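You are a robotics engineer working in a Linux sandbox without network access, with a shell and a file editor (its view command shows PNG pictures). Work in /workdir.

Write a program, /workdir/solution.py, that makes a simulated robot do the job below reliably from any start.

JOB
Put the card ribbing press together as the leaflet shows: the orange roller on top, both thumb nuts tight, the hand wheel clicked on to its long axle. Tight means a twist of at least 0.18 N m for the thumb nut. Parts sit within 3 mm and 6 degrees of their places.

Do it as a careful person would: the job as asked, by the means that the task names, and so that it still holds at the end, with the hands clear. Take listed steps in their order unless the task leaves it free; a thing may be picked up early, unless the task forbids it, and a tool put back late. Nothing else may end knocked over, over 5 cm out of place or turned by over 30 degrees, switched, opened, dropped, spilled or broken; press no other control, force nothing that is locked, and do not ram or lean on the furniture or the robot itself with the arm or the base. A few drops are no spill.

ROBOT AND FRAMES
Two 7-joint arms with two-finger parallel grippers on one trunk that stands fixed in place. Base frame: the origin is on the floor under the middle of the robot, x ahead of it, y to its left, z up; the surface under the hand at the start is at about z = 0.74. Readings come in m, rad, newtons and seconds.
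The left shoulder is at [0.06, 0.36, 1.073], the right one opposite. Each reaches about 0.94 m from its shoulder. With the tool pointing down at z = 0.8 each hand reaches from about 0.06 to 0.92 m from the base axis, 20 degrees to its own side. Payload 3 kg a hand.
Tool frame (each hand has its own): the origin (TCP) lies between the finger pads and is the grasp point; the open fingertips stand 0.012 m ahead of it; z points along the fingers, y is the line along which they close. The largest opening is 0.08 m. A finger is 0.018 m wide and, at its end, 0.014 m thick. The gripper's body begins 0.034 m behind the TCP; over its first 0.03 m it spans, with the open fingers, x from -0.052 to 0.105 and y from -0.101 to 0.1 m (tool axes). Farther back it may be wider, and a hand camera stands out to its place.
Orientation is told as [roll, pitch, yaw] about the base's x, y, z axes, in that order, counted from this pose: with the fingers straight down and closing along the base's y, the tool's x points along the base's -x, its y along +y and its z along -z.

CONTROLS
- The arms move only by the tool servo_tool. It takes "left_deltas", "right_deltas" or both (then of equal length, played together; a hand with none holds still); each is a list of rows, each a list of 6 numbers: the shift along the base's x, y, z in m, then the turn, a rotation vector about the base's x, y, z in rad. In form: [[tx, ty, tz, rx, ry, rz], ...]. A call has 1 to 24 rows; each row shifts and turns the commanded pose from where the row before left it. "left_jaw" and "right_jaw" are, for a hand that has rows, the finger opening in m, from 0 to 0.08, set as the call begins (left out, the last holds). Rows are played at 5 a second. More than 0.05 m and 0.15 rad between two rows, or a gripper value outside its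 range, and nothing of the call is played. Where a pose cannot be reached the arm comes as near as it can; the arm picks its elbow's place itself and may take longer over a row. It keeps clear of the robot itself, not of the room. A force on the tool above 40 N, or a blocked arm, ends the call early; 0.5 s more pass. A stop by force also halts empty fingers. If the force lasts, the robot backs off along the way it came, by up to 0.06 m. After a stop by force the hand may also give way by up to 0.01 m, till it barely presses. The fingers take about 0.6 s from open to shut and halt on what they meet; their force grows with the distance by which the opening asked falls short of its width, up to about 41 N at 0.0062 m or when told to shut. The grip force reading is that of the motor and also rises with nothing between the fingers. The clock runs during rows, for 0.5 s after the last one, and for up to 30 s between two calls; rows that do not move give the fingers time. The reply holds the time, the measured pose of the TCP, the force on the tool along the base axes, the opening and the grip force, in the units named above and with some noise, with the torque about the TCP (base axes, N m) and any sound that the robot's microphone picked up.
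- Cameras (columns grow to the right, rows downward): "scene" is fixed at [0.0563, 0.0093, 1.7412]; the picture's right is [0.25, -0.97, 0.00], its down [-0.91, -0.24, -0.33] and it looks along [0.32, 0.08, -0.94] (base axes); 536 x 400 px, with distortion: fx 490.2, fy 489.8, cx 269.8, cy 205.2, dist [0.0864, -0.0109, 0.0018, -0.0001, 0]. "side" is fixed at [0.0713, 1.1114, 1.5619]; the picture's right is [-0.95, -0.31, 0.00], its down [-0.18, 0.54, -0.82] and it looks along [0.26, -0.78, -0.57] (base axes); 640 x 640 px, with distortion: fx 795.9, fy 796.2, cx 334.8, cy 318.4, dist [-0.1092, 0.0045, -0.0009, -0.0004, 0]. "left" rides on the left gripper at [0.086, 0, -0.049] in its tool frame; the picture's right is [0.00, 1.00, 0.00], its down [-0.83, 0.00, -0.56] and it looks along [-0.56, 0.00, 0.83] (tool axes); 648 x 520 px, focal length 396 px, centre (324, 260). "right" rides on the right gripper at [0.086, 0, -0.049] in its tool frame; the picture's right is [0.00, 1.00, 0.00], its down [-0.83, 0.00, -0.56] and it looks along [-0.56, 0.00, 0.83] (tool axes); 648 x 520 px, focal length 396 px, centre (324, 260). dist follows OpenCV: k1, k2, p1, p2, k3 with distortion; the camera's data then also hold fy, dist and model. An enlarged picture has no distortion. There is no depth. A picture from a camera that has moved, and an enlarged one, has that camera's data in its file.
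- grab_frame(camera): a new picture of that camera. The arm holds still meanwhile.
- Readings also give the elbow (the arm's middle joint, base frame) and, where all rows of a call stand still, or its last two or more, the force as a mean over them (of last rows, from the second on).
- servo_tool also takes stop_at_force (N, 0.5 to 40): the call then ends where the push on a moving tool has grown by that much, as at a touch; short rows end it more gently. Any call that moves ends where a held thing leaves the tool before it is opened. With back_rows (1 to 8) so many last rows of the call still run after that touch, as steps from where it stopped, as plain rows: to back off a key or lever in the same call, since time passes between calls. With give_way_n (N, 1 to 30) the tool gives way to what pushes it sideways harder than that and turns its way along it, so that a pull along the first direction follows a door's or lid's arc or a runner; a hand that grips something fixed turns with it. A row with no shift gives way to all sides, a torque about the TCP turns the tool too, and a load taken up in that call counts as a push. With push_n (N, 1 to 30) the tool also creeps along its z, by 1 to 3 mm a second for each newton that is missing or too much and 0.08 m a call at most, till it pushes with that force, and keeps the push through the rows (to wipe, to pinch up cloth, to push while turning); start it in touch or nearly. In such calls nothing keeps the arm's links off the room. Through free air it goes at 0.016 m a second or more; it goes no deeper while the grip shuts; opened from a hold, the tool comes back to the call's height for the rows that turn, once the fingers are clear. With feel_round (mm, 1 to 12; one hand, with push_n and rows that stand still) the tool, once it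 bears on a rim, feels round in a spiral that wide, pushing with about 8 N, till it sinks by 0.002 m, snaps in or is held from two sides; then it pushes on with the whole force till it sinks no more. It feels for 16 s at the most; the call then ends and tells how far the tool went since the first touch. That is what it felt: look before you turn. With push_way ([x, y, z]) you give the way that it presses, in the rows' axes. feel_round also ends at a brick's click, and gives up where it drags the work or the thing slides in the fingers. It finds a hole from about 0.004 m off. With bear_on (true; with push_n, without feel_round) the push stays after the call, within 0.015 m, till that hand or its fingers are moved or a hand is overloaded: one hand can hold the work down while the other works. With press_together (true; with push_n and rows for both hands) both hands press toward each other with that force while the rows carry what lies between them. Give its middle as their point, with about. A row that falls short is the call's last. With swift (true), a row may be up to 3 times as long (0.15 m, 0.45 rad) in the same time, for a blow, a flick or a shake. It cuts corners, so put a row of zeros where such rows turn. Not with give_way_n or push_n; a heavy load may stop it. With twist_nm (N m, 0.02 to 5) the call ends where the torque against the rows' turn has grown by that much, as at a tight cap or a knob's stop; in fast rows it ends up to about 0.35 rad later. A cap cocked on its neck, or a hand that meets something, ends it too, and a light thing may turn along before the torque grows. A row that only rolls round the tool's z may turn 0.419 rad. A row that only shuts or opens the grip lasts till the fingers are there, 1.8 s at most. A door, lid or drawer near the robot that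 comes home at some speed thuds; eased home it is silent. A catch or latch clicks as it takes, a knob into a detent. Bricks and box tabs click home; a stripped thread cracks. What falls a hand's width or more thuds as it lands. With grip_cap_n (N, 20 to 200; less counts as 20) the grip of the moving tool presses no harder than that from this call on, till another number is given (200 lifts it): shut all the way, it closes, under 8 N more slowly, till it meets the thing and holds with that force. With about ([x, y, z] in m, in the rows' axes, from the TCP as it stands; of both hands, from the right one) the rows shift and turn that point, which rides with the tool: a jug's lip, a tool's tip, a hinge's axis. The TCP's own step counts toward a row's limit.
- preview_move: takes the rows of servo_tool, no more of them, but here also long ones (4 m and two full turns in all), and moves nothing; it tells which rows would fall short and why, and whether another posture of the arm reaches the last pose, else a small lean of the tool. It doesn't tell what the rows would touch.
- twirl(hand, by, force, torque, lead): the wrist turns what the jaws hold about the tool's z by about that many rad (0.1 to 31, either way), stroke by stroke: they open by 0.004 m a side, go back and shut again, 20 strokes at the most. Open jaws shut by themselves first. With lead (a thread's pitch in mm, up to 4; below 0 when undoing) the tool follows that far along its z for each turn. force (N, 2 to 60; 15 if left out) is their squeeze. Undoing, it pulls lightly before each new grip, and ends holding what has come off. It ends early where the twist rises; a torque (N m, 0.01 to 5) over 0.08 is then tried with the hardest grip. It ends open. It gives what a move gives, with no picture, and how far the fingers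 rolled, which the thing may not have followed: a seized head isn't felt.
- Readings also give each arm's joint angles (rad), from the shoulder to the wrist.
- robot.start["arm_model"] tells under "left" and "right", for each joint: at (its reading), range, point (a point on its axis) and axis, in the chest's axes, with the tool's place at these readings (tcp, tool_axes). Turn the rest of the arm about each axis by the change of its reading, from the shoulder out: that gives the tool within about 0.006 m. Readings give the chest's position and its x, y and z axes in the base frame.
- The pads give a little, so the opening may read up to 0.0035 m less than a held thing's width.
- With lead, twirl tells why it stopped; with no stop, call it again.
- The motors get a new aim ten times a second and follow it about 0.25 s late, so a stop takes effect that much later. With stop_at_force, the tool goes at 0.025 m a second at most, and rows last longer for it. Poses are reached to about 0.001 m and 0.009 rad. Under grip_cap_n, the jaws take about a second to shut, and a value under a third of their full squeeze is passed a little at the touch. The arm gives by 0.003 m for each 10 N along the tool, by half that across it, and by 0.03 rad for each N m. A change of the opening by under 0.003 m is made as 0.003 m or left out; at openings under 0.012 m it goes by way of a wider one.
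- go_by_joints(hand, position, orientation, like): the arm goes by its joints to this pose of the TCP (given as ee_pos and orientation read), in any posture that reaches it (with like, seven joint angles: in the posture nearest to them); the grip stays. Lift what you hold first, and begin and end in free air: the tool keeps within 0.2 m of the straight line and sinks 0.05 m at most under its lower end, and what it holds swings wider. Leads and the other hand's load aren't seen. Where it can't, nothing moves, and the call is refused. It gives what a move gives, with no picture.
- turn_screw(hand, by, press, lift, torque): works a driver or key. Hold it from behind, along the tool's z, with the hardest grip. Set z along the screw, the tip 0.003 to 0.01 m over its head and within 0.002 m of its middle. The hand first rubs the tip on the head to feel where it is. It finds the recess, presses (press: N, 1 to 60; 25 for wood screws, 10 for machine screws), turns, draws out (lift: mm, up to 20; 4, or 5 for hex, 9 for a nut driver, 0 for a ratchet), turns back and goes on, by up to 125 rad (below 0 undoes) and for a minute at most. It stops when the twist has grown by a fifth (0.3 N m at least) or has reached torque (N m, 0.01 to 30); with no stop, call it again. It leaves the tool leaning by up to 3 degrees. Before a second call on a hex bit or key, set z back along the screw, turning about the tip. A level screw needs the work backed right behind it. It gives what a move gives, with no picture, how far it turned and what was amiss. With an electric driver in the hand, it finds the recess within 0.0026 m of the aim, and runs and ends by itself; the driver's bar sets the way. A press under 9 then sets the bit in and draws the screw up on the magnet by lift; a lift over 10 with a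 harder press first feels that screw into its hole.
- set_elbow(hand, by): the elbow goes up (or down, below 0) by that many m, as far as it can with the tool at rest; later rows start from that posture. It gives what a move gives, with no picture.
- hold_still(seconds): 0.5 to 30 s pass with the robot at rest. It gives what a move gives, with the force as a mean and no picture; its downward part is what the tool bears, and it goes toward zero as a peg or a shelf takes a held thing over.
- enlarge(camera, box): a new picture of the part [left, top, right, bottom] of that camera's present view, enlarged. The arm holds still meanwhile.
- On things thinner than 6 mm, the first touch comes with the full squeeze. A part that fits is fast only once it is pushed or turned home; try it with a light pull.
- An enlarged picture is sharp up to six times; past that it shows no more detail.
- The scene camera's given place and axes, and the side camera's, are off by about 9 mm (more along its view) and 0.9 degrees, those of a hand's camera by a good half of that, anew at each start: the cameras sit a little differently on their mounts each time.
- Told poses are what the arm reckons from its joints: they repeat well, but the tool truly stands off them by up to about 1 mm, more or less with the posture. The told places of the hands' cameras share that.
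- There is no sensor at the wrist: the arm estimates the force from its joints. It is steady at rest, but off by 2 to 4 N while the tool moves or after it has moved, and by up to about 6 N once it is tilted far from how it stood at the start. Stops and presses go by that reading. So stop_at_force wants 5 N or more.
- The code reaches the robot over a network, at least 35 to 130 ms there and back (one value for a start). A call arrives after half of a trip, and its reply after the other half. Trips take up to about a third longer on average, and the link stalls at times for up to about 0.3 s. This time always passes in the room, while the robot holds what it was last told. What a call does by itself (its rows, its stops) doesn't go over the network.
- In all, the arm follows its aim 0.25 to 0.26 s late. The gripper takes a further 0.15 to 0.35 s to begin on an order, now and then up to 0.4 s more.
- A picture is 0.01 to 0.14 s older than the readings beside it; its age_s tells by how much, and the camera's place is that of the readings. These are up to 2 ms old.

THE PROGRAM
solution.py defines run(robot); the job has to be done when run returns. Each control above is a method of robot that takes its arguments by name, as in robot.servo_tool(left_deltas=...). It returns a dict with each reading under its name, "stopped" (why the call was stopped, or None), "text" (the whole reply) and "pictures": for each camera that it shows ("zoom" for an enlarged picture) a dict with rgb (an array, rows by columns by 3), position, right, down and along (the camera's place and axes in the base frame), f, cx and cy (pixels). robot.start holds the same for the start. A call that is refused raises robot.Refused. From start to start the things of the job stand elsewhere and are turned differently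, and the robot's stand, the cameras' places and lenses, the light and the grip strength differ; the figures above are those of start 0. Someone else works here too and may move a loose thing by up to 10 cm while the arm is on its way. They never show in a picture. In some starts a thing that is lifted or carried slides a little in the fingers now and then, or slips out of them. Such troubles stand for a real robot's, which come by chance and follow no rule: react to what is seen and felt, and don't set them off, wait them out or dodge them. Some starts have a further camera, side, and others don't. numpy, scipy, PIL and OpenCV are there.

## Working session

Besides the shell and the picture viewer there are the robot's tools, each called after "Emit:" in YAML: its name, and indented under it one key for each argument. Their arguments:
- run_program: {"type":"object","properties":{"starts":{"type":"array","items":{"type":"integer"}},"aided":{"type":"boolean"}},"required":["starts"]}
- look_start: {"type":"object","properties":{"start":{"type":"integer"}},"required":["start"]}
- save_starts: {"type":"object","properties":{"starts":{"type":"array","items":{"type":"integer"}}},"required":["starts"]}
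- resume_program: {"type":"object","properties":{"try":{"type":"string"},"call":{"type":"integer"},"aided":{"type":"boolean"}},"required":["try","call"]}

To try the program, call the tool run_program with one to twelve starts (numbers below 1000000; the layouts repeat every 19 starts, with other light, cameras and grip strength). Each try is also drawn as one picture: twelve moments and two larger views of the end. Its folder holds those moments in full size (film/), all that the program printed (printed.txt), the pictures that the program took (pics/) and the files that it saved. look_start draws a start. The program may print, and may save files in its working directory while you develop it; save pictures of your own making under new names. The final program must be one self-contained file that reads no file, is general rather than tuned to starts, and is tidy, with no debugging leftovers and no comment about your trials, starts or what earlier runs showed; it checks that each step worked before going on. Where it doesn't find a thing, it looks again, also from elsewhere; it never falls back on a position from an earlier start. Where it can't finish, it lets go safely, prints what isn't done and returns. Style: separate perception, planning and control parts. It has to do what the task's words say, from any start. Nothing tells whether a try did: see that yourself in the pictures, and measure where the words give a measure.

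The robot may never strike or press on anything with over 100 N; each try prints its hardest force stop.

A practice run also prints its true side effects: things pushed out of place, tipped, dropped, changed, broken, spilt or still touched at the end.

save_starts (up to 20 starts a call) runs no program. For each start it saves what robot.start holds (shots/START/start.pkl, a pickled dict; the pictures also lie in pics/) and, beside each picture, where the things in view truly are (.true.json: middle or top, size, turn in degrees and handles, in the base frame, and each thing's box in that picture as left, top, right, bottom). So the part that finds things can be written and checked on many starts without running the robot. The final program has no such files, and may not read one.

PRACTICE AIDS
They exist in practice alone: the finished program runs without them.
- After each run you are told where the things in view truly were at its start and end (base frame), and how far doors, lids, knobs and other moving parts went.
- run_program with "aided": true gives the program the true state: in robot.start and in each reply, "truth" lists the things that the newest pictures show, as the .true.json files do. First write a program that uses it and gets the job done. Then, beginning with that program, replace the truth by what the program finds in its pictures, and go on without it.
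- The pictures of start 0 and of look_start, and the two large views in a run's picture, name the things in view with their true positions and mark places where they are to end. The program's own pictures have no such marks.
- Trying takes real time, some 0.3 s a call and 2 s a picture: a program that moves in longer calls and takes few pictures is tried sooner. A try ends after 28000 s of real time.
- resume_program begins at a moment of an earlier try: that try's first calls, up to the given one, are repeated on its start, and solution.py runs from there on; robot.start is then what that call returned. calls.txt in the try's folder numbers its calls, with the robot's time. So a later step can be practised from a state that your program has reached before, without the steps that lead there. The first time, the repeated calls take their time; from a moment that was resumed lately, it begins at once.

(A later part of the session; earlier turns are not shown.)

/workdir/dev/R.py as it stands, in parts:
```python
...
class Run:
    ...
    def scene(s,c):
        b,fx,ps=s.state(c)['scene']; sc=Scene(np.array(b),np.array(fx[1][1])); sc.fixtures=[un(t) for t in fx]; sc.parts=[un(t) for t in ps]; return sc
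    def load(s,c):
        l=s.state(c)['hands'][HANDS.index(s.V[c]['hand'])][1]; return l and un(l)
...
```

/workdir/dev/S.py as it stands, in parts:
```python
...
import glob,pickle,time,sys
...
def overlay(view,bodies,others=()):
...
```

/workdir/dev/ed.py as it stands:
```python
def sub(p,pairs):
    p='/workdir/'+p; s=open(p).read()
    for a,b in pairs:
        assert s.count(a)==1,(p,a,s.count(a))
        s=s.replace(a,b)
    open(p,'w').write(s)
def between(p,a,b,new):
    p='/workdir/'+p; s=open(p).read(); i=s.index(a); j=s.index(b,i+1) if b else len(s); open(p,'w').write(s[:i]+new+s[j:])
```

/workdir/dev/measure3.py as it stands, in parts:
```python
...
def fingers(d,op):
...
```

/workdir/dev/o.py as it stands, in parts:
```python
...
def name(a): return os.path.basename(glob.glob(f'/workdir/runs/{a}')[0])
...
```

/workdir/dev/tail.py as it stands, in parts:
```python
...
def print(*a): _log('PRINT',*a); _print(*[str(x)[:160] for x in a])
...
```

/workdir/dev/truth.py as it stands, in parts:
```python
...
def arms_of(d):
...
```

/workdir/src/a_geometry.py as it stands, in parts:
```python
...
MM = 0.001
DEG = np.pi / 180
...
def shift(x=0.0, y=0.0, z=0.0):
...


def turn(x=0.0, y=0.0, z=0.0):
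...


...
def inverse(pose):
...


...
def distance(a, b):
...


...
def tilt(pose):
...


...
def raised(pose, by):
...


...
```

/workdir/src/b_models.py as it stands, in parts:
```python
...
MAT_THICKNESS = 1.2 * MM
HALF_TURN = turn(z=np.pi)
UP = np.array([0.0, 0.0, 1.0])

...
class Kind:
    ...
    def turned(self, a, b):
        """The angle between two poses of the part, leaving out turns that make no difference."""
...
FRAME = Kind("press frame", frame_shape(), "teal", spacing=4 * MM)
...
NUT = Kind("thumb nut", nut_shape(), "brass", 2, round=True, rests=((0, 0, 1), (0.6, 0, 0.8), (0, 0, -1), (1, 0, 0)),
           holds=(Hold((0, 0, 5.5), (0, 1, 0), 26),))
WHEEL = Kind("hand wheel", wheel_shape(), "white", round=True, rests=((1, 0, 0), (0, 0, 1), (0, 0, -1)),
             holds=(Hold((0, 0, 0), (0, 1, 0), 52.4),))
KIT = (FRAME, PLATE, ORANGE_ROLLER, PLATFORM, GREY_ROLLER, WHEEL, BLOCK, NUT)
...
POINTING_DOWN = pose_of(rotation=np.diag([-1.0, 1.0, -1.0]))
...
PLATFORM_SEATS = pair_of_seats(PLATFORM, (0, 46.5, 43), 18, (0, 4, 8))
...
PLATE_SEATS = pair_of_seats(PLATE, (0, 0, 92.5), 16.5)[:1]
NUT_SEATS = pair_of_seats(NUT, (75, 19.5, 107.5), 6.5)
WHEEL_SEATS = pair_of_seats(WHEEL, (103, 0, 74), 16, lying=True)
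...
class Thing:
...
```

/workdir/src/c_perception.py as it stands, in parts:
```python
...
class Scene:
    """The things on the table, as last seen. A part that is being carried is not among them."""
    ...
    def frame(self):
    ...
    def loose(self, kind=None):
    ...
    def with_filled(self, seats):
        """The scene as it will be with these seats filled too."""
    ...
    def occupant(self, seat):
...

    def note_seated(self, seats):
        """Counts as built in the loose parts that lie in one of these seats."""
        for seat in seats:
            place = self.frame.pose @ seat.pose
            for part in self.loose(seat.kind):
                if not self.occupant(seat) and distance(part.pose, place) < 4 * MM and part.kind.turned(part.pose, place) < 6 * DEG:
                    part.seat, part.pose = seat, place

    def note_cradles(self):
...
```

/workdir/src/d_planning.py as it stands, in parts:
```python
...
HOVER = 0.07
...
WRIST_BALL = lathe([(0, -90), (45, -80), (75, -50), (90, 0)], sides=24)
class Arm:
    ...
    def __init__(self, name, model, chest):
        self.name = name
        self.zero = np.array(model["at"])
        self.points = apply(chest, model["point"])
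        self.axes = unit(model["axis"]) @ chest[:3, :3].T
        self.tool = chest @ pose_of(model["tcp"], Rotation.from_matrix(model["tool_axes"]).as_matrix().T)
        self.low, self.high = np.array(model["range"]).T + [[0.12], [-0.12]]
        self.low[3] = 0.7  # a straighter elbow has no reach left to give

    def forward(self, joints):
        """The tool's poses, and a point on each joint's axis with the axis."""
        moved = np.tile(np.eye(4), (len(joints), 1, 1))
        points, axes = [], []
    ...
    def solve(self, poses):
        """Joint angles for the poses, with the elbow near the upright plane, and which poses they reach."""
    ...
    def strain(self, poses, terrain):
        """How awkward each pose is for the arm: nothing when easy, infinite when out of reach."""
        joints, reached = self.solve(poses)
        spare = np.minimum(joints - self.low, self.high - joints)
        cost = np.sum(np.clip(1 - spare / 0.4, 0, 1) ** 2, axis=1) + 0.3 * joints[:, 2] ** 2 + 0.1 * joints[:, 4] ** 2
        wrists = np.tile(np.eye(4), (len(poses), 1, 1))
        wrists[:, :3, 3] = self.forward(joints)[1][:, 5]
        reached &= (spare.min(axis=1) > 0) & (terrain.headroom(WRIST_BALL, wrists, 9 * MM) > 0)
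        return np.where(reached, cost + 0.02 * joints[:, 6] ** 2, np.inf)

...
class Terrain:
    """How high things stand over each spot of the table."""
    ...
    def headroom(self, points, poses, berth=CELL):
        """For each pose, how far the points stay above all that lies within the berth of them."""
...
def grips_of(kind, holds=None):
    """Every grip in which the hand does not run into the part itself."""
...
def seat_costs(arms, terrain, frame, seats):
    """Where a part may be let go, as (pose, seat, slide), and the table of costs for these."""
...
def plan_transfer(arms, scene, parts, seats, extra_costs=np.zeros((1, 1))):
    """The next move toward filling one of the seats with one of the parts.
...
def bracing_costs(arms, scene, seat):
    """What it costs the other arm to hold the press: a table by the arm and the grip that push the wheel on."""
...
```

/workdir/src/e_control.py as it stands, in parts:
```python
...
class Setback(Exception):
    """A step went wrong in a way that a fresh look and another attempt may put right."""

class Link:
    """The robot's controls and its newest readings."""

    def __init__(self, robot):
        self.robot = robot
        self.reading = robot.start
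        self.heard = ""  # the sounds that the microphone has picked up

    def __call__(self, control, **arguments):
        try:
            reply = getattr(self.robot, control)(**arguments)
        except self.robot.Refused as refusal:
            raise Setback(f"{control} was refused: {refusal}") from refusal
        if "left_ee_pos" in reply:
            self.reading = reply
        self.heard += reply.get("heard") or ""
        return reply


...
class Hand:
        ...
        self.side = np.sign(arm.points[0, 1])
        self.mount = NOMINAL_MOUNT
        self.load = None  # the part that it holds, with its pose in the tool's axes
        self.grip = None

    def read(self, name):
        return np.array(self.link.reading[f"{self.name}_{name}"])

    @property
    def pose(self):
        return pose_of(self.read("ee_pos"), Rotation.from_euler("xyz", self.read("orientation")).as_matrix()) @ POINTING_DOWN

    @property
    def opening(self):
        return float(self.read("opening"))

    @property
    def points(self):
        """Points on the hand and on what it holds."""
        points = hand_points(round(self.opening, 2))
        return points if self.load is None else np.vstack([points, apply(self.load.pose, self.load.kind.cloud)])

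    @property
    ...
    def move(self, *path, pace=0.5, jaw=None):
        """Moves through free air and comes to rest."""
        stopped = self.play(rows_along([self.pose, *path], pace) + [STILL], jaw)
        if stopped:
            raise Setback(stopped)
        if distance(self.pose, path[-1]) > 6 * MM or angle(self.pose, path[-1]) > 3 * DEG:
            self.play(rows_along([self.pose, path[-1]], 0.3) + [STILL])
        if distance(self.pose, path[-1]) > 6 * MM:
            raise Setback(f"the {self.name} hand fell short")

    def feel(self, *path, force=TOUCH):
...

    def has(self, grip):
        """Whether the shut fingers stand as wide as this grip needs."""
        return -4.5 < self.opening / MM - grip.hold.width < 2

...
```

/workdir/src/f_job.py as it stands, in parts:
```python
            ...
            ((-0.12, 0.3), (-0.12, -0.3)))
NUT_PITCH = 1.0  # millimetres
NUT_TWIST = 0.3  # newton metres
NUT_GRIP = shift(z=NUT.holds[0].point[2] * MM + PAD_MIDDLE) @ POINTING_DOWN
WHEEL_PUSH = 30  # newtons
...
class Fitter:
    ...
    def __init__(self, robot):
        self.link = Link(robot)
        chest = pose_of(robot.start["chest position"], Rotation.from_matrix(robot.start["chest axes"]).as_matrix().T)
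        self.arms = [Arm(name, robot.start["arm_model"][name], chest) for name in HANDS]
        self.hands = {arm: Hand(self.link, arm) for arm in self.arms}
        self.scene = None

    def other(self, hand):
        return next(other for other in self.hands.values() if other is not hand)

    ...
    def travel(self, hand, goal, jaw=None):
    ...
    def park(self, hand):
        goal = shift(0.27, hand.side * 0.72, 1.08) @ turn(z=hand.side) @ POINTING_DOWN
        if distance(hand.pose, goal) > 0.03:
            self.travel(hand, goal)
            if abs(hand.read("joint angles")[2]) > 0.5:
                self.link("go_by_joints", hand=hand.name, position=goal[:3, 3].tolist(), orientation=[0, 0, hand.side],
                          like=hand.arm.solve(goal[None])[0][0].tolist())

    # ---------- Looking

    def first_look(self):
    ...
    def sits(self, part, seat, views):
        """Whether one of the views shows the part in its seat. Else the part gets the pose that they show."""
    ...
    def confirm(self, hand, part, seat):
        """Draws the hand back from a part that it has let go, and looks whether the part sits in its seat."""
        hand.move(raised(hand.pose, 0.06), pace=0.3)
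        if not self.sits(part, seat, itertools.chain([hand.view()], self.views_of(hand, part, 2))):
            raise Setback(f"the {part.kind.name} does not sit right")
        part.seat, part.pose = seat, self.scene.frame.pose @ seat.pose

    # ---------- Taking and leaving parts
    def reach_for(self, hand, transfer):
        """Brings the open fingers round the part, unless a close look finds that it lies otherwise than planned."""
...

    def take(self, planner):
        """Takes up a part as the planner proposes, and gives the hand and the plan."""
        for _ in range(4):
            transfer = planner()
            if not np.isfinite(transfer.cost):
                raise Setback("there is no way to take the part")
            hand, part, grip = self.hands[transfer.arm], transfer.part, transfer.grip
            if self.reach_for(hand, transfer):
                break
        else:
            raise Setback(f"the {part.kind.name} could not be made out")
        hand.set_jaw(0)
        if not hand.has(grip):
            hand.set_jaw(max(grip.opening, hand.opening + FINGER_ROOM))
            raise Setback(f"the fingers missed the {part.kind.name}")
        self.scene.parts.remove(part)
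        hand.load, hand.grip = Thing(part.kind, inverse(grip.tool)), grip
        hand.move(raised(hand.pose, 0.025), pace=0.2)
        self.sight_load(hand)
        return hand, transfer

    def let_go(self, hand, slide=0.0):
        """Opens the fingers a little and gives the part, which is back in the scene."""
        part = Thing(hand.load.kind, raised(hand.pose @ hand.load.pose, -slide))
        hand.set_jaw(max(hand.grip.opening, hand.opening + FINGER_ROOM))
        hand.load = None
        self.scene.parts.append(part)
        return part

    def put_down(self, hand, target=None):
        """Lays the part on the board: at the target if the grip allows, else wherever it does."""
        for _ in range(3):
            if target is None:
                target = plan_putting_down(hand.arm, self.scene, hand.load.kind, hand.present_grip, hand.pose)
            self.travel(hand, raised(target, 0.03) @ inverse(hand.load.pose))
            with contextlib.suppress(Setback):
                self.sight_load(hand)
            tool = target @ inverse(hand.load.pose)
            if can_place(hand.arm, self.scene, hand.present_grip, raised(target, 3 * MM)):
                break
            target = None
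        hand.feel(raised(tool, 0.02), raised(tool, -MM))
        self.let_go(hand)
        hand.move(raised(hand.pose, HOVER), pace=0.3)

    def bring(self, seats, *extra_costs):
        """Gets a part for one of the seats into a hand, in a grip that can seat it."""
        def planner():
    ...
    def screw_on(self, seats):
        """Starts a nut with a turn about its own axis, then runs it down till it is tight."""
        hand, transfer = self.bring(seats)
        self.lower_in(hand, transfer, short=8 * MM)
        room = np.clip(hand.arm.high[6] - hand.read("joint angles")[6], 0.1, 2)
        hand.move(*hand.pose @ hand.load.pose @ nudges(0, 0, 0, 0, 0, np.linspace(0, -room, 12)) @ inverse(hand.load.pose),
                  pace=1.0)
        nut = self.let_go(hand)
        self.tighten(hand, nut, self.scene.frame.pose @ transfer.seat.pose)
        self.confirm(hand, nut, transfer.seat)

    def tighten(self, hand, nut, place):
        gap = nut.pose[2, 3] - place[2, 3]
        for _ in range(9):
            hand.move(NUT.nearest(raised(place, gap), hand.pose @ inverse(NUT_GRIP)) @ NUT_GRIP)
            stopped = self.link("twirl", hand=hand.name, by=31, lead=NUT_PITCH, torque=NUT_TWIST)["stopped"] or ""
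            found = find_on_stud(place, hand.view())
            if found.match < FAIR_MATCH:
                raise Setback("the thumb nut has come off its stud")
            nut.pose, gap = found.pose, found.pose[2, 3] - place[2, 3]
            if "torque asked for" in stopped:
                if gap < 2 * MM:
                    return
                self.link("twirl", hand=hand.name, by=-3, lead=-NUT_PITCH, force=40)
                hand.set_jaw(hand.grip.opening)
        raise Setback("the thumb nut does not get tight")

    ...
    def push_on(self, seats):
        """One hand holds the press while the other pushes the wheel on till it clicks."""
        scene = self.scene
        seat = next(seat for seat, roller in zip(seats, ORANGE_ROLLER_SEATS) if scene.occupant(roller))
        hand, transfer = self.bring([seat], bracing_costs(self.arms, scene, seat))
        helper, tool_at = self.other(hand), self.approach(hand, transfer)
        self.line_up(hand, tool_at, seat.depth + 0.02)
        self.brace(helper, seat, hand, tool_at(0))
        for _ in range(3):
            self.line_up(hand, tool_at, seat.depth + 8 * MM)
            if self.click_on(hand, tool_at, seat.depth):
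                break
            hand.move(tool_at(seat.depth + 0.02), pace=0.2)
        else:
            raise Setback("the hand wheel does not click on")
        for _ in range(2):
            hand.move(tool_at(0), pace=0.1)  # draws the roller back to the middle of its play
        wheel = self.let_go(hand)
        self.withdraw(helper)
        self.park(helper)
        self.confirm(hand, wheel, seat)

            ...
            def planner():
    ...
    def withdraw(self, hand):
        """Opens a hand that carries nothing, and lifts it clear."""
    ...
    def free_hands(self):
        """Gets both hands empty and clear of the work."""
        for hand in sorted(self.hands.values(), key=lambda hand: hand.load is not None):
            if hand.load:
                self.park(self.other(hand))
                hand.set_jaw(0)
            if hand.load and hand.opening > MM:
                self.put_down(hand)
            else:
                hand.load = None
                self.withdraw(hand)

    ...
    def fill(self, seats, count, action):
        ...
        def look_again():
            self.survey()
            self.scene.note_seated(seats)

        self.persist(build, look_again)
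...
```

```bash
cd /workdir/dev && cat truth.py t_plan.py; python - <<'E'
from R import *
r=Run('011_start24')
print(r.arms[0].points.round(3), r.arms[0].axes.round(2), r.arms[0].zero)
E
```

```text
from S import *
import json
def kind_of(t):
    n=t['name']
    if 'roller' in n: return ORANGE_ROLLER if t['size'][2]>0.19 else GREY_ROLLER
    return {k.name:k for k in KIT}.get(n)
def arms_of(d):
    chest=pose_of(d['chest position'],np.transpose(d['chest axes']))
    return [Arm(h,d['arm_model'][h],chest) for h in HANDS]
from truth import *
d=pickle.load(open('shots/0/start.pkl','rb')); arms=arms_of(d)
SC=pickle.load(open('dev/scenes.pkl','rb'))
K={k.name:k for k in KIT}
for s in [int(a) for a in sys.argv[1:]] or SC:
    board,leaf,parts=SC[s]
    sc=Scene(board,leaf); sc.parts=[Thing(K[n],p) for n,p in parts]; sc.note_cradles()
    print('== start',s,'frame',sc.frame.position,round(rotvec(sc.frame.pose)[2]/DEG))
    for seats,n in ((LOWER_BLOCK_SEATS,2),(GREY_ROLLER_SEATS,1),(PLATFORM_SEATS,2),(UPPER_BLOCK_SEATS,2),(ORANGE_ROLLER_SEATS,1),(PLATE_SEATS,1),(NUT_SEATS,2),(WHEEL_SEATS,1)):
        tries=0
        for part in parts_shut_in(arms,sc,seats):
            tr=plan_setting_aside(arms,sc,part); print('  STOP aside',part.kind.name,tr.cost,part.position,tr.target[:3,3] if tr.arm else None)
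            if tr.arm: part.pose=tr.target
        while n and tries<5:
            tries+=1; t=time.time()
            tr=plan_transfer(arms,sc,sc.loose(seats[0].kind),[x for x in seats if not sc.occupant(x)])
            if not np.isfinite(tr.cost): print('  NO PLAN',seats[0].kind.name); break
            a,b=tr.source@tr.grip.tool,tr.target@tr.grip.tool
            print(f'  {tr.part.kind.name:14s} {tr.cost:.1f} {tr.arm.name:5s} hold {tr.grip.hold.point} tilt {180-tilt(a)/DEG:.0f} {180-tilt(b)/DEG:.0f} slide {tr.slide*1000:.0f}', '' if tr.seat else f'STOPOVER {tr.target[:3,3]}',f'{time.time()-t:.1f}s')
            tr.part.pose=raised(tr.target,-tr.slide); tr.part.seat=tr.seat; n-=tr.seat is not None
[[0.06 0.36 1.07]
 [0.06 0.36 1.07]
 [0.05 0.36 1.39]
 [0.13 0.35 1.39]
 [0.47 0.29 1.21]
 [0.47 0.29 1.21]
 [0.56 0.28 1.1 ]] [[ 0.    0.   -1.  ]
 [ 0.07  1.    0.  ]
 [ 0.04 -0.   -1.  ]
 [ 0.15  0.99  0.  ]
 [-0.76  0.12  0.64]
 [ 0.15  0.99 -0.  ]
 [ 0.   -0.    1.  ]] [ 0.07 -0.04  0.09  2.3   0.    0.88  0.15]
```

```bash
cd /workdir/dev && python - <<'E'
from ed import *
sub('src/d_planning.py',[
('''        self.low[3] = 0.7  # a straighter elbow has no reach left to give
''','''        self.low[3] = 0.7  # a straighter elbow has no reach left to give
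        self.low[5] = 0.05  # a straight wrist may flip over
        self.far_shoulder = self.points[0] * (1, -1, 1)
        self.shunned = []  # poses that the arm has failed to reach
'''),
('''        reached &= (spare.min(axis=1) > 0) & (terrain.headroom(WRIST_BALL, wrists, 9 * MM) > 0)
''','''        elbow_room = np.linalg.norm([wrists[:, :3, 3], poses[:, :3, 3] - 0.21 * poses[:, :3, 2]] - self.far_shoulder,
                                    axis=2).min(axis=0) - 0.255
        cost += np.clip(1 - elbow_room / 0.055, 0, 1)
        for shunned in self.shunned:
            cost += 4 * (np.linalg.norm((poses - shunned)[:, :3] * (0.1, 0.1, 0.1, 1), axis=(1, 2)) < 0.09)
        reached &= (spare.min(axis=1) > 0) & (elbow_room > 0) & (terrain.headroom(WRIST_BALL, wrists, 9 * MM) > 0)
''')])
E
cat > t_wheel.py <<'E'
from truth import *
d=pickle.load(open('/workdir/shots/0/start.pkl','rb')); arms=arms_of(d)
SC=pickle.load(open('/workdir/dev/scenes.pkl','rb'))
K={k.name:k for k in KIT}
for s in [int(a) for a in sys.argv[1:]] or range(19):
    T={}
    for f in glob.glob(f'/workdir/shots/{s}/**/*.true.json',recursive=True):
        j=json.load(open(f)); j=j if isinstance(j,list) else j.get('things',j)
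        for t in j: T[t['name']]=t
    b=T['black project board']; l=T['ribbing press leaflet']; fr=T['press frame']
    board=shift(*b['centre'][:2],0.748)@turn(z=((b['yaw']+90+90)%180-90)*DEG)
    leaf=shift(*l['centre'][:2],0.74)@turn(z=((l['yaw']+90+90)%180-90)*DEG)@shift(x=-0.075)
    sc=Scene(board,leaf); sc.parts=[Thing(FRAME,shift(*fr['centre'][:2],0.748)@turn(z=fr['yaw']*DEG))]
    out=[]
    for seat in WHEEL_SEATS:
        fin=sc.with_filled(PLATFORM_SEATS + PLATE_SEATS + NUT_SEATS)
        targets,c=seat_costs(arms,Terrain(fin),sc.frame.pose,[seat]); br=bracing_costs(arms,sc,seat)
        G=grips_of(WHEEL); tot=c+br[:,None]+[g.cost for g in G]
        a,t,g=np.unravel_index(tot.argmin(),tot.shape); tool=targets[t][0]@G[g].tool
        out.append(f"{tot.min():4.1f} (br {br[a,g]:.1f}) {arms[a].name[0]} lean {np.arcsin(-G[g].tool[2,2])/DEG:.0f} tilt {180-tilt(tool)/DEG:.0f} q {arms[a].solve(tool[None])[0][0].round(1)}" if np.isfinite(tot.min()) else 'none')
    print(s,fr['centre'][:2],fr['yaw'],' | '.join(out))
E
cat S.py; python t_wheel.py
```

```text
import os; os.environ['OMP_NUM_THREADS']='1'; os.environ['OPENBLAS_NUM_THREADS']='1'
import glob,pickle,time,sys
for _f in sorted(glob.glob('/workdir/src/[a-y]_*.py')): exec(compile(open(_f).read(),_f,'exec'))
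np.set_printoptions(suppress=True,linewidth=200,precision=2)
def tool_of(d,h): return pose_of(d[h+'_ee_pos'],Rotation.from_euler('xyz',d[h+'_orientation']).as_matrix())@POINTING_DOWN
def overlay(view,bodies,others=()):
    im=view.rgb[:,:,::-1].copy()
    for sh,pose in bodies:
        for p in view.project(apply(pose,sh.points[visible_edges(sh,pose,view,others)])): cv2.circle(im,(int(p[0]*16),int(p[1]*16)),12,(0,0,255),-1,cv2.LINE_AA,4)
    return im[::-1,::-1].copy()
def montage(ims,fn='/workdir/view/m.png',n=3,scale=1):
    ims=[cv2.resize(i,(int(648*scale),int(520*scale)),interpolation=cv2.INTER_AREA) for i in ims]
    while len(ims)%n: ims.append(ims[0]*0)
    cv2.imwrite(fn,np.vstack([np.hstack(ims[i:i+n]) for i in range(0,len(ims),n)]))
0 [0.484, 0.109] -89.0  1.9 (br 1.4) r lean 15 tilt 15 q [ 0.5  0.4  0.2  2.3  0.4  0.3 -1.3] |  1.8 (br 1.0) l lean 30 tilt 30 q [ 0.   0.2  0.3  2.5  1.1  0.5 -2.3]Traceback (most recent call last):
  File "/workdir/dev/t_wheel.py", line 10, in <module>
    b=T['black project board']; l=T['ribbing press leaflet']; fr=T['press frame']
                                  ~^^^^^^^^^^^^^^^^^^^^^^^^^
KeyError: 'ribbing press leaflet'
```

```bash
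cd /workdir/dev && sed -i "s/l=T\['ribbing press leaflet'\]/l=T.get('ribbing press leaflet') or dict(centre=np.add(b['centre'],(0.336,0,0)),yaw=b['yaw'])/" t_wheel.py && python t_wheel.py
```

```text
0 [0.484, 0.109] -89.0  1.9 (br 1.4) r lean 15 tilt 15 q [ 0.5  0.4  0.2  2.3  0.4  0.3 -1.3] |  1.8 (br 1.0) l lean 30 tilt 30 q [ 0.   0.2  0.3  2.5  1.1  0.5 -2.3]
1 [0.6, -0.016] -6.0 none |  4.6 (br 2.9) l lean 30 tilt 33 q [ 1.2  0.5 -0.4  2.2 -1.   0.4  1.6]
2 [0.541, 0.114] -89.0  1.8 (br 1.4) r lean 15 tilt 15 q [ 0.5  0.5  0.2  2.1  0.3  0.4 -1.3] |  1.8 (br 1.4) l lean 15 tilt 15 q [ 0.1  0.3  0.2  2.4  0.5  0.4 -1.8]
3 [0.636, 0.051] 73.0  1.9 (br 1.5) l lean 15 tilt 15 q [ 0.2  0.6  0.1  1.8  0.3  0.7 -1.8] |  1.7 (br 1.4) r lean 15 tilt 15 q [ 0.4  0.6  0.2  2.   0.3  0.4 -1. ]
4 [0.598, -0.055] 87.0  1.7 (br 1.0) l lean 30 tilt 30 q [ 0.1  0.6  0.3  2.   0.7  0.5 -1.8] |  1.7 (br 0.9) r lean 30 tilt 30 q [-0.   0.5  0.3  2.2  0.8  0.5 -2. ]
5 [0.556, 0.056] -2.0 none |  3.7 (br 2.4) r lean 30 tilt 30 q [ 1.4  0.5 -0.5  2.2 -0.9  0.2  1.8]
6 [0.642, 0.052] -110.0  1.7 (br 1.4) r lean 15 tilt 15 q [ 0.4  0.6  0.2  2.   0.3  0.4 -1. ] |  1.9 (br 1.6) l lean 15 tilt 15 q [ 0.2  0.7  0.1  1.8  0.3  0.7 -1.9]
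7 [0.73, -0.084] -97.0  1.7 (br 1.3) r lean 15 tilt 15 q [ 0.1  0.7  0.1  1.7  0.3  0.6 -1.5] |  1.7 (br 0.9) l lean 30 tilt 30 q [ 0.2  1.   0.2  1.3  0.5  0.8 -1.7]
8 [0.702, -0.114] -101.0  2.3 (br 1.3) r lean 15 tilt 15 q [ 0.1  0.6  0.1  1.9  0.3  0.5 -1.5] |  2.3 (br 1.0) l lean 30 tilt 30 q [ 0.3  0.9  0.2  1.3  0.5  0.8 -1.7]
9 [0.537, 0.156] -89.0  1.8 (br 1.4) r lean 15 tilt 15 q [ 0.5  0.6  0.2  2.   0.3  0.4 -1.2] |  1.8 (br 1.4) l lean 15 tilt 15 q [ 0.   0.3  0.2  2.4  0.5  0.4 -1.9]
10 [0.507, 0.114] 74.0  2.3 (br 1.9) l lean 15 tilt 15 q [ 0.1  0.3  0.2  2.4  0.5  0.5 -2. ] |  1.9 (br 1.4) r lean 15 tilt 15 q [ 0.5  0.4  0.2  2.3  0.3  0.2 -0.9]
11 [0.496, 0.057] -170.0  2.9 (br 2.3) r lean 15 tilt 15 q [ 1.1  0.4 -0.3  2.4 -0.4  0.2  1.1] | none
12 [0.595, -0.219] -89.0  1.7 (br 0.9) r lean 30 tilt 30 q [-0.3  0.4  0.2  2.2  0.7  0.7 -2.2] |  1.7 (br 1.4) l lean 15 tilt 15 q [ 0.6  0.8  0.1  1.7  0.2  0.6 -1. ]
13 [0.623, -0.023] 8.0 none |  5.3 (br 1.7) r lean 45 tilt 52 q [ 1.3  0.5 -0.5  2.2 -1.5  0.6  1.9]
14 [0.518, 0.029] 12.0  3.6 (br 2.8) l lean 30 tilt 30 q [ 0.4  0.9  0.1  1.4  0.2  1.3 -2.6] |  3.2 (br 1.4) r lean 30 tilt 33 q [ 1.3  0.4 -0.4  2.4 -1.2  0.4  1.7]
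15 [0.579, 0.002] -90.0  1.7 (br 1.0) r lean 30 tilt 30 q [ 0.1  0.5  0.4  2.2  0.8  0.4 -2. ] |  1.8 (br 1.4) l lean 15 tilt 15 q [ 0.3  0.5  0.2  2.2  0.4  0.4 -1.5]
16 [0.593, 0.072] 8.0 none |  4.3 (br 2.7) r lean 30 tilt 33 q [ 1.2  0.5 -0.4  2.1 -0.9  0.4  1.5]
17 [0.547, 0.057] -70.0  2.2 (br 1.8) r lean 15 tilt 15 q [ 0.4  0.6  0.1  2.   0.3  0.6 -1.7] |  2.0 (br 1.4) l lean 15 tilt 15 q [ 0.2  0.3  0.3  2.5  0.5  0.2 -1.3]
18 [0.526, 0.064] -89.0  1.8 (br 1.4) r lean 15 tilt 15 q [ 0.4  0.4  0.2  2.2  0.4  0.4 -1.4] |  1.8 (br 1.0) l lean 30 tilt 30 q [ 0.   0.3  0.3  2.4  1.   0.5 -2.2]
```

```bash
cd /workdir/dev && python - <<'E'
from ed import *
sub('src/e_control.py',[
('''

class Link:''','''

class FellShort(Setback):
    """The arm could not get to where it was sent."""


class Link:'''),
('''            raise Setback(stopped)
''','''            raise Setback(stopped.split(";")[0])
'''),
('''            raise Setback(f"the {self.name} hand fell short")
''','''            self.arm.shunned.append(path[-1])
            raise FellShort(f"the {self.name} hand fell short")

    def rise(self, by, pace=0.3):
        """Goes straight up, as far as the arm allows."""
        with contextlib.suppress(FellShort):
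            self.move(raised(self.pose, by), pace=pace)

    def unwind(self, goal):
        """Goes to a pose in free air by the joints, into the arm's easy posture."""
        self.link("go_by_joints", hand=self.name, position=goal[:3, 3].tolist(),
                  orientation=Rotation.from_matrix((goal @ POINTING_DOWN)[:3, :3]).as_euler("xyz").tolist(),
                  like=self.arm.solve(goal[None])[0][0].tolist())
'''),
('''    def has(self, grip):''','''    def twirl(self, by, torque):
        """Screws on what is between the fingers. Tells how far they rolled till it bore the torque, if it did."""
        reply = self.link("twirl", hand=self.name, by=by, lead=NUT_PITCH, torque=torque)
        return reply["fingers rolled"] if "torque asked for" in (reply["stopped"] or "") else np.inf

    def has(self, grip):''')])
sub('src/b_models.py',[('''HALF_TURN = turn(z=np.pi)
''','''NUT_PITCH = 1.0
HALF_TURN = turn(z=np.pi)
''')])
sub('src/c_perception.py',[('''    def note_seated(self, seats):
        """Counts as built in the loose parts that lie in one of these seats."""
        for seat in seats:
            place = self.frame.pose @ seat.pose
            for part in self.loose(seat.kind):
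                if not self.occupant(seat) and distance(part.pose, place) < 4 * MM and part.kind.turned(part.pose, place) < 6 * DEG:
                    part.seat, part.pose = seat, place
''','''    def arrivals(self, seats, share):
        """The loose parts that have no more than this share of their way into a free seat left, with the seats."""
        for seat in seats:
            for part in self.loose(seat.kind):
                at = inverse(self.frame.pose) @ part.pose
                gap = np.clip((at - seat.pose)[:3, 3] @ seat.way_out, 0, share * seat.depth)
                if (not self.occupant(seat) and distance(at, shift(*gap * seat.way_out) @ seat.pose) < 4 * MM
                        and part.kind.turned(at, seat.pose) < 8 * DEG):
                    yield part, seat

    def note_seated(self, part, seat):
        part.seat, part.pose = seat, self.frame.pose @ seat.pose
''')])
sub('src/f_job.py',[
('''NUT_PITCH = 1.0  # millimetres
NUT_TWIST = 0.3  # newton metres
''','''TIGHT, FIRM = 0.2, 0.3  # newton metres: what a nut has to bear, and what it is given if the grip allows
'''),
('''        self.scene = None

''','''        self.scene = None
        self.wheel_clicked = False

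'''),
('''            self.travel(hand, goal)
            if abs(hand.read("joint angles")[2]) > 0.5:
                self.link("go_by_joints", hand=hand.name, position=goal[:3, 3].tolist(), orientation=[0, 0, hand.side],
                          like=hand.arm.solve(goal[None])[0][0].tolist())
''','''            try:
                self.travel(hand, goal)
            except FellShort:
                hand.rise(max(goal[2, 3] - hand.pose[2, 3], 0.01), pace=0.8)
            if distance(hand.pose, goal) > 0.03 or np.any(np.abs(hand.read("joint angles")[[2, 4]]) > (0.5, 1)):
                hand.unwind(goal)
'''),
('''        hand.move(raised(hand.pose, 0.06), pace=0.3)
        if not self.sits(''','''        hand.rise(0.06)
        if not self.sits('''),
('''        part.seat, part.pose = seat, self.scene.frame.pose @ seat.pose
''','''        self.scene.note_seated(part, seat)
'''),
('''    def take(self, planner):
        """Takes up a part as the planner proposes, and gives the hand and the plan."""
        for _ in range(4):
            transfer = planner()
            if not np.isfinite(transfer.cost):
                raise Setback("there is no way to take the part")
            hand, part, grip = self.hands[transfer.arm], transfer.part, transfer.grip
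            if self.reach_for(hand, transfer):
                break
        else:
            raise Setback(f"the {part.kind.name} could not be made out")
''','''    def reach(self, planner):
        """Brings open fingers round a part as the planner proposes, and gives the hand and the plan."""
        for _ in range(4):
            transfer = planner()
            if not np.isfinite(transfer.cost):
                raise Setback("there is no way to take the part")
            if self.reach_for(self.hands[transfer.arm], transfer):
                return self.hands[transfer.arm], transfer
        raise Setback(f"the {transfer.part.kind.name} could not be made out")

    def take(self, planner):
        """Takes up a part as the planner proposes, and gives the hand and the plan."""
        hand, transfer = self.reach(planner)
        part, grip = transfer.part, transfer.grip
        way_out = part.pose[:3, 2] if part in dict(self.scene.arrivals(WHEEL_SEATS, 1)) else UP
'''),
('''        hand.move(raised(hand.pose, 0.025), pace=0.2)
''','''        hand.move(shift(*0.025 * way_out) @ hand.pose, pace=0.2)
'''),
('''        hand.move(raised(hand.pose, HOVER), pace=0.3)
''','''        hand.rise(HOVER)
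'''),
('''        """Starts a nut with a turn about its own axis, then runs it down till it is tight."""
        hand, transfer = self.bring(seats)
''','''        """Runs a nut down its stud till it is tight."""
        nut, seat = next(self.scene.arrivals(seats, 1), (None, None))
        if nut:
            hand, _ = self.reach(lambda: plan_transfer(self.arms, self.scene, [nut], [seat]))
        else:
            hand, nut, seat = self.start_nut(seats)
        self.tighten(hand, nut, self.scene.frame.pose @ seat.pose)
        self.confirm(hand, nut, seat)

    def start_nut(self, seats):
        """Sets a nut on a stud, and starts it on the thread with a turn about its own axis."""
        hand, transfer = self.bring(seats)
'''),
('''        nut = self.let_go(hand)
        self.tighten(hand, nut, self.scene.frame.pose @ transfer.seat.pose)
        self.confirm(hand, nut, transfer.seat)
''','''        return hand, self.let_go(hand), transfer.seat
'''),
('''            stopped = self.link("twirl", hand=hand.name, by=31, lead=NUT_PITCH, torque=NUT_TWIST)["stopped"] or ""
''','''            rolled = hand.twirl(31, TIGHT)
'''),
('''            if "torque asked for" in stopped:
                if gap < 2 * MM:
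                    return
                self.link("twirl", hand=hand.name, by=-3, lead=-NUT_PITCH, force=40)
''','''            if np.isfinite(rolled) and gap < 2 * MM:
                hand.twirl(1, FIRM)
                if hand.twirl(1, TIGHT) < 0.15:
                    return
            elif np.isfinite(rolled):  # cross-threaded
                self.link("twirl", hand=hand.name, by=-3, lead=-NUT_PITCH, force=40)
'''),
('''            raise Setback("the hand wheel does not click on")
''','''            raise Setback("the hand wheel does not click on")
        self.wheel_clicked = True
'''),
('''            hand.move(raised(hand.pose, 0.06), pace=0.3)

    def free_hands''','''            hand.rise(0.06)

    def free_hands'''),
('''            if hand.load:
                self.park(self.other(hand))
''','''            if hand.load and self.wheel_clicked:
                self.let_go(hand)
            if hand.load:
                self.park(self.other(hand))
'''),
('''                hand.load = None
                self.withdraw(hand)
''','''                hand.load = None
                self.withdraw(hand)
            if self.scene and hand.wound_up:
                self.park(hand)
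'''),
(''' or np.any(np.abs(hand.read("joint angles")[[2, 4]]) > (0.5, 1)):''',''' or hand.wound_up:'''),
('''            self.scene.note_seated(seats)
''','''            for part, seat in self.scene.arrivals(seats, 0):
                if part.kind not in (NUT, WHEEL) or self.wheel_clicked:
                    self.scene.note_seated(part, seat)
'''),
])
sub('src/e_control.py',[('''    @property
    def points(self):''','''    @property
    def wound_up(self):
        """Whether the elbow or the wrist has rolled far out of the easy posture."""
        return np.any(np.abs(self.read("joint angles")[[2, 4]]) > (0.5, 1))

    @property
    def points(self):''')])
E
cd .. && python dev/build.py
cat > dev/s.sh <<'E'
#!/bin/bash
# s.sh GLOB : short digest of runs
for d in /workdir/runs/$1; do echo "== $(basename $d)"; grep -E "PRINT|heard|Error|STOPOVER|NONE" $d/dev.txt | grep -v "assembled\|'snap'" | cut -c1-${2:-130} | head -${3:-14}; done
E
chmod +x dev/s.sh
```

```text
(no output)
```

Emit:
run_program:
  starts: [38,43,51,54,46,50]

```text
start 38: the program ran to its end; ended at 962 s after 324 calls; force stops 0; side effects: none; picture: runs/014_start38/film.png
truly, at the start (base frame, m): press frame middle [0.484, 0.109, 0.802], turned -89.0 degrees; bearing block middle [0.569, 0.462, 0.763], turned 138.0 degrees; bearing block middle [0.277, 0.354, 0.763], turned 74.0 degrees; bearing block middle [0.582, 0.236, 0.763], turned -116.0 degrees; bearing block middle [0.272, 0.304, 0.763], turned 58.0 degrees; ribbed roller middle [0.364, 0.377, 0.765], turned 0.0 degrees; ribbed roller middle [0.374, -0.172, 0.765], turned 6.0 degrees; feed platform middle [0.456, 0.443, 0.777], turned -16.0 degrees; feed platform middle [0.587, -0.173, 0.777],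 turned 17.0 degrees; top plate middle [0.352, 0.037, 0.756], turned 89.0 degrees; thumb nut middle [0.362, 0.251, 0.755], turned 39.0 degrees; thumb nut middle [0.277, 0.097, 0.755], turned -108.0 degrees; hand wheel middle [0.46, -0.222, 0.776], turned -92.0 degrees; ribbing press leaflet middle [0.765, 0.145, 0.873], turned -87.0 degrees; folded teal t-shirt middle [0.596, -0.482, 0.771], turned -89.0 degrees; black project board middle [0.424, 0.108, 0.751], turned -89.0 degrees
truly, at the end (base frame, m): press frame middle [0.483, 0.109, 0.802], turned -89.0 degrees; bearing block middle [0.481, 0.184, 0.787], turned 92.0 degrees; bearing block middle [0.481, 0.184, 0.817], turned 91.0 degrees; bearing block middle [0.485, 0.033, 0.787], turned -88.0 degrees; bearing block middle [0.485, 0.034, 0.817], turned 91.0 degrees; ribbed roller middle [0.483, 0.11, 0.792], turned -178.0 degrees; ribbed roller middle [0.483, 0.1, 0.822], turned 1.0 degrees; feed platform middle [0.436, 0.107, 0.791], turned -89.0 degrees; feed platform middle [0.529, 0.109, 0.791], turned 91.0 degrees; top plate middle [0.483, 0.109, 0.84], turned 91.0 degrees; thumb nut middle [0.461, 0.183, 0.855], turned -12.0 degrees; thumb nut middle [0.504, 0.034, 0.855], turned -141.0 degrees; hand wheel middle [0.485, 0.006, 0.822], turned -179.0 degrees
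Setback: the feed platform is not where it was
The press is assembled.

start 43: the program ran to its end; ended at 1128 s after 435 calls; force stops 0; side effects: none; picture: runs/014_start43/film.png
truly, at the start (base frame, m): press frame middle [0.556, 0.056, 0.802], turned -2.0 degrees; bearing block middle [0.394, 0.25, 0.763], turned 170.0 degrees; bearing block middle [0.571, 0.543, 0.76], turned -13.0 degrees; bearing block middle [0.442, 0.234, 0.763], turned 136.0 degrees; bearing block middle [0.275, 0.159, 0.753], turned 161.0 degrees; ribbed roller middle [0.42, 0.37, 0.765], turned 1.0 degrees; ribbed roller middle [0.42, -0.179, 0.765], turned 6.0 degrees; feed platform middle [0.345, 0.367, 0.777], turned -115.0 degrees; feed platform middle [0.519, -0.153, 0.777], turned -167.0 degrees; top plate middle [0.389, 0.052, 0.756], turned 86.0 degrees; thumb nut middle [0.502, 0.472, 0.755], turned -90.0 degrees; thumb nut middle [0.312, -0.103, 0.755], turned 179.0 degrees; hand wheel middle [0.505, -0.23, 0.776], turned -92.0 degrees; black project board middle [0.475, 0.1, 0.751], turned -90.0 degrees; ribbing press leaflet middle [0.792, 0.155, 0.873], turned -92.0 degrees; folded teal t-shirt middle [0.646, -0.482, 0.771], turned -89.0 degrees
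truly, at the end (base frame, m): press frame middle [0.555, 0.056, 0.802], turned -2.0 degrees; bearing block middle [0.48, 0.06, 0.817], turned 178.0 degrees; bearing block middle [0.48, 0.06, 0.787], turned 177.0 degrees; bearing block middle [0.63, 0.053, 0.787], turned -3.0 degrees; bearing block middle [0.631, 0.054, 0.817], turned 178.0 degrees; ribbed roller middle [0.555, 0.057, 0.792], turned -92.0 degrees; ribbed roller middle [0.546, 0.057, 0.822], turned 88.0 degrees; feed platform middle [0.557, 0.103, 0.791], turned -3.0 degrees; feed platform middle [0.553, 0.01, 0.791], turned 178.0 degrees; top plate middle [0.555, 0.056, 0.84], turned 177.0 degrees; thumb nut middle [0.631, 0.073, 0.855], turned -136.0 degrees; thumb nut middle [0.479, 0.04, 0.855], turned 173.0 degrees; hand wheel middle [0.452, 0.061, 0.822], turned -92.0 degrees
Setback: the frame is not where it was
Setback: stopped in row 5 (right hand): the held thing left the tool
Setback: stopped in row 5 (right hand): the held thing left the tool
The press is assembled.

start 51: the program ran to its end; ended at 1016 s after 359 calls; force stops 0; side effects: none; picture: runs/014_start51/film.png
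truly, at the start (base frame, m): press frame middle [0.623, -0.023, 0.802], turned 8.0 degrees; bearing block middle [0.595, 0.103, 0.763], turned -118.0 degrees; bearing block middle [0.44, 0.272, 0.763], turned 104.0 degrees; bearing block middle [0.625, 0.292, 0.763], turned 167.0 degrees; bearing block middle [0.571, 0.376, 0.763], turned -57.0 degrees; ribbed roller middle [0.52, 0.32, 0.765], turned 2.0 degrees; ribbed roller middle [0.52, -0.229, 0.765], turned 9.0 degrees; feed platform middle [0.737, 0.342, 0.777], turned -102.0 degrees; feed platform middle [0.738, -0.247, 0.777], turned 107.0 degrees; top plate middle [0.416, -0.032, 0.756], turned 82.0 degrees; thumb nut middle [0.577, 0.425, 0.755], turned -4.0 degrees; thumb nut middle [0.715, 0.093, 0.755], turned 80.0 degrees; hand wheel middle [0.605, -0.28, 0.776], turned -92.0 degrees; black project board middle [0.575, 0.05, 0.751], turned -90.0 degrees
truly, at the end (base frame, m): press frame middle [0.623, -0.023, 0.802], turned 7.0 degrees; bearing block middle [0.549, -0.032, 0.787], turned -173.0 degrees; bearing block middle [0.697, -0.013, 0.787], turned -173.0 degrees; bearing block middle [0.549, -0.033, 0.817], turned 8.0 degrees; bearing block middle [0.698, -0.012, 0.817], turned -172.0 degrees; ribbed roller middle [0.623, -0.023, 0.792], turned 97.0 degrees; ribbed roller middle [0.615, -0.024, 0.822], turned 98.0 degrees; feed platform middle [0.629, -0.069, 0.791], turned -173.0 degrees; feed platform middle [0.617, 0.023, 0.791], turned -172.0 degrees; top plate middle [0.624, -0.022, 0.84], turned -172.0 degrees; thumb nut middle [0.695, 0.006, 0.855], turned -52.0 degrees; thumb nut middle [0.551, -0.052, 0.855], turned 119.0 degrees; hand wheel middle [0.521, -0.037, 0.822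], turned 98.0 degrees
Setback: there is no way to hold the press
The press is assembled.

start 54: the program ran to its end; ended at 1241 s after 484 calls; force stops 0; side effects: none; picture: runs/014_start54/film.png
truly, at the start (base frame, m): press frame middle [0.593, 0.072, 0.802], turned 8.0 degrees; bearing block middle [0.711, 0.428, 0.759], turned 94.0 degrees; bearing block middle [0.52, 0.426, 0.763], turned 1.0 degrees; bearing block middle [0.538, 0.246, 0.763], turned -168.0 degrees; bearing block middle [0.632, 0.254, 0.763], turned 11.0 degrees; ribbed roller middle [0.47, 0.37, 0.765], turned 1.0 degrees; ribbed roller middle [0.47, -0.179, 0.765], turned 5.0 degrees; feed platform middle [0.585, 0.569, 0.761], turned 9.0 degrees; feed platform middle [0.601, -0.141, 0.777], turned 87.0 degrees; top plate middle [0.435, 0.1, 0.756], turned -90.0 degrees; thumb nut middle [0.357, -0.057, 0.755], turned 131.0 degrees; thumb nut middle [0.396, -0.201, 0.755], turned 113.0 degrees; hand wheel middle [0.555, -0.23, 0.776], turned -92.0 degrees; folded teal t-shirt middle [0.695, -0.482, 0.771], turned -89.0 degrees; folded teal t-shirt middle [0.698, -0.478, 0.75], turned -91.0 degrees; black project board middle [0.525, 0.1, 0.751], turned -90.0 degrees
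truly, at the end (base frame, m): press frame middle [0.593, 0.073, 0.802], turned 8.0 degrees; bearing block middle [0.668, 0.083, 0.817], turned 8.0 degrees; bearing block middle [0.518, 0.062, 0.817], turned -172.0 degrees; bearing block middle [0.519, 0.062, 0.787], turned -172.0 degrees; bearing block middle [0.667, 0.084, 0.787], turned 8.0 degrees; ribbed roller middle [0.593, 0.073, 0.792], turned -82.0 degrees; ribbed roller middle [0.584, 0.072, 0.822], turned -82.0 degrees; feed platform middle [0.599, 0.026, 0.791], turned 9.0 degrees; feed platform middle [0.586, 0.118, 0.791], turned -172.0 degrees; top plate middle [0.593, 0.073, 0.84], turned -172.0 degrees; thumb nut middle [0.664, 0.103, 0.855], turned 153.0 degrees; thumb nut middle [0.521, 0.043, 0.855], turned -82.0 degrees; hand wheel middle [0.491, 0.058, 0.822], turned -82.0 degrees
Setback: stopped in row 5 (left hand): the held thing left the tool
Setback: stopped in row 4 (left hand): the held thing left the tool
Setback: stopped in row 5 (left hand): the held thing left the tool
Setback: stopped in row 7 (left hand): the held thing left the tool
Setback: there is no way to hold the press
The press is assembled.

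start 46: the program ran to its end; ended at 950 s after 343 calls; force stops 0; side effects: none; picture: runs/014_start46/film.png
truly, at the start (base frame, m): press frame middle [0.702, -0.114, 0.802], turned -101.0 degrees; bearing block middle [0.756, 0.13, 0.763], turned -140.0 degrees; bearing block middle [0.496, 0.198, 0.763], turned 12.0 degrees; bearing block middle [0.471, -0.024, 0.763], turned -138.0 degrees; bearing block middle [0.498, 0.049, 0.763], turned -103.0 degrees; ribbed roller middle [0.57, 0.22, 0.765], turned 2.0 degrees; ribbed roller middle [0.57, -0.329, 0.765], turned 8.0 degrees; feed platform middle [0.741, 0.323, 0.777], turned -155.0 degrees; feed platform middle [0.741, -0.311, 0.777], turned 159.0 degrees; top plate middle [0.513, -0.123, 0.753], turned -178.0 degrees; thumb nut middle [0.446, -0.196, 0.749], turned -109.0 degrees; thumb nut middle [0.635, -0.296, 0.755], turned 94.0 degrees; hand wheel middle [0.655, -0.38, 0.776], turned -92.0 degrees; black project board middle [0.625, -0.05, 0.751], turned -90.0 degrees; folded teal t-shirt middle [0.796, -0.632, 0.771], turned -89.0 degrees; folded teal t-shirt middle [0.799, -0.628, 0.75], turned -91.0 degrees
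truly, at the end (base frame, m): press frame middle [0.702, -0.114, 0.802], turned -101.0 degrees; bearing block middle [0.715, -0.04, 0.817], turned -100.0 degrees; bearing block middle [0.688, -0.187, 0.787], turned -101.0 degrees; bearing block middle [0.716, -0.04, 0.787], turned -100.0 degrees; bearing block middle [0.688, -0.187, 0.817], turned -100.0 degrees; ribbed roller middle [0.702, -0.114, 0.792], turned -11.0 degrees; ribbed roller middle [0.7, -0.121, 0.822], turned -10.0 degrees; feed platform middle [0.656, -0.105, 0.791], turned -101.0 degrees; feed platform middle [0.748, -0.122, 0.791], turned 79.0 degrees; top plate middle [0.702, -0.114, 0.84], turned -101.0 degrees; thumb nut middle [0.697, -0.036, 0.855], turned 180.0 degrees; thumb nut middle [0.707, -0.191, 0.855], turned 34.0 degrees; hand wheel middle [0.683, -0.214, 0.822], turned 170.0 degrees
Setback: the bearing block is not where it was
The press is assembled.

start 50: the program ran to its end; ended at 671 s after 384 calls; force stops 0; side effects: none; picture: runs/014_start50/film.png
truly, at the start (base frame, m): press frame middle [0.595, -0.219, 0.802], turned -89.0 degrees; bearing block middle [0.343, 0.102, 0.759], turned 88.0 degrees; bearing block middle [0.594, 0.192, 0.763], turned 70.0 degrees; bearing block middle [0.52, 0.335, 0.763], turned 27.0 degrees; bearing block middle [0.673, 0.305, 0.763], turned -124.0 degrees; ribbed roller middle [0.473, 0.24, 0.765], turned 4.0 degrees; ribbed roller middle [0.47, -0.309, 0.765], turned 9.0 degrees; feed platform middle [0.602, 0.122, 0.777], turned -9.0 degrees; feed platform middle [0.745, -0.38, 0.761], turned 111.0 degrees; top plate middle [0.42, -0.015, 0.756], turned 60.0 degrees; thumb nut middle [0.382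, 0.148, 0.755], turned -15.0 degrees; thumb nut middle [0.379, -0.228, 0.755], turned 27.0 degrees; hand wheel middle [0.554, -0.361, 0.776], turned -92.0 degrees; ribbing press leaflet middle [0.818, -0.063, 0.873], turned -89.0 degrees; black project board middle [0.526, -0.031, 0.751], turned -90.0 degrees; folded teal t-shirt middle [0.696, -0.632, 0.771], turned -89.0 degrees
truly, at the end (base frame, m): press frame middle [0.595, -0.219, 0.802], turned -89.0 degrees; bearing block middle [0.593, -0.144, 0.787], turned 92.0 degrees; bearing block middle [0.593, -0.144, 0.817], turned 92.0 degrees; bearing block middle [0.598, -0.294, 0.787], turned 92.0 degrees; bearing block middle [0.705, -0.167, 0.76], turned -90.0 degrees; ribbed roller middle [0.595, -0.219, 0.792], turned 2.0 degrees; ribbed roller middle [0.47, -0.309, 0.765], turned 13.0 degrees; feed platform middle [0.642, -0.217, 0.791], turned -88.0 degrees; feed platform middle [0.548, -0.221, 0.791], turned 91.0 degrees; top plate middle [0.42, -0.015, 0.756], turned 60.0 degrees; thumb nut middle [0.382, 0.148, 0.755], turned -15.0 degrees; thumb nut middle [0.379, -0.228, 0.755], turned 27.0 degrees; hand wheel middle [0.554, -0.361, 0.776], turned -110.0 degrees
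Setback: stopped in row 12 (left hand): the held thing left the tool
Setback: stopped in row 10 (right hand): the held thing left the tool
Setback: stopped in row 5 (left hand): the held thing left the tool
Setback: stopped in row 6 (left hand): the held thing left the tool
Setback: there is no way to take the part
Setback: there is no way to take the part
Setback: there is no way to take the part
Setback: there is no way to take the part
Setback: there is no way to take the part
Setback: there is no way to take the part
Setback: there is no way to take the part
Not finished. Still to be fitted: top plate, orange roller, hand wheel, bearing block, thumb nut
```

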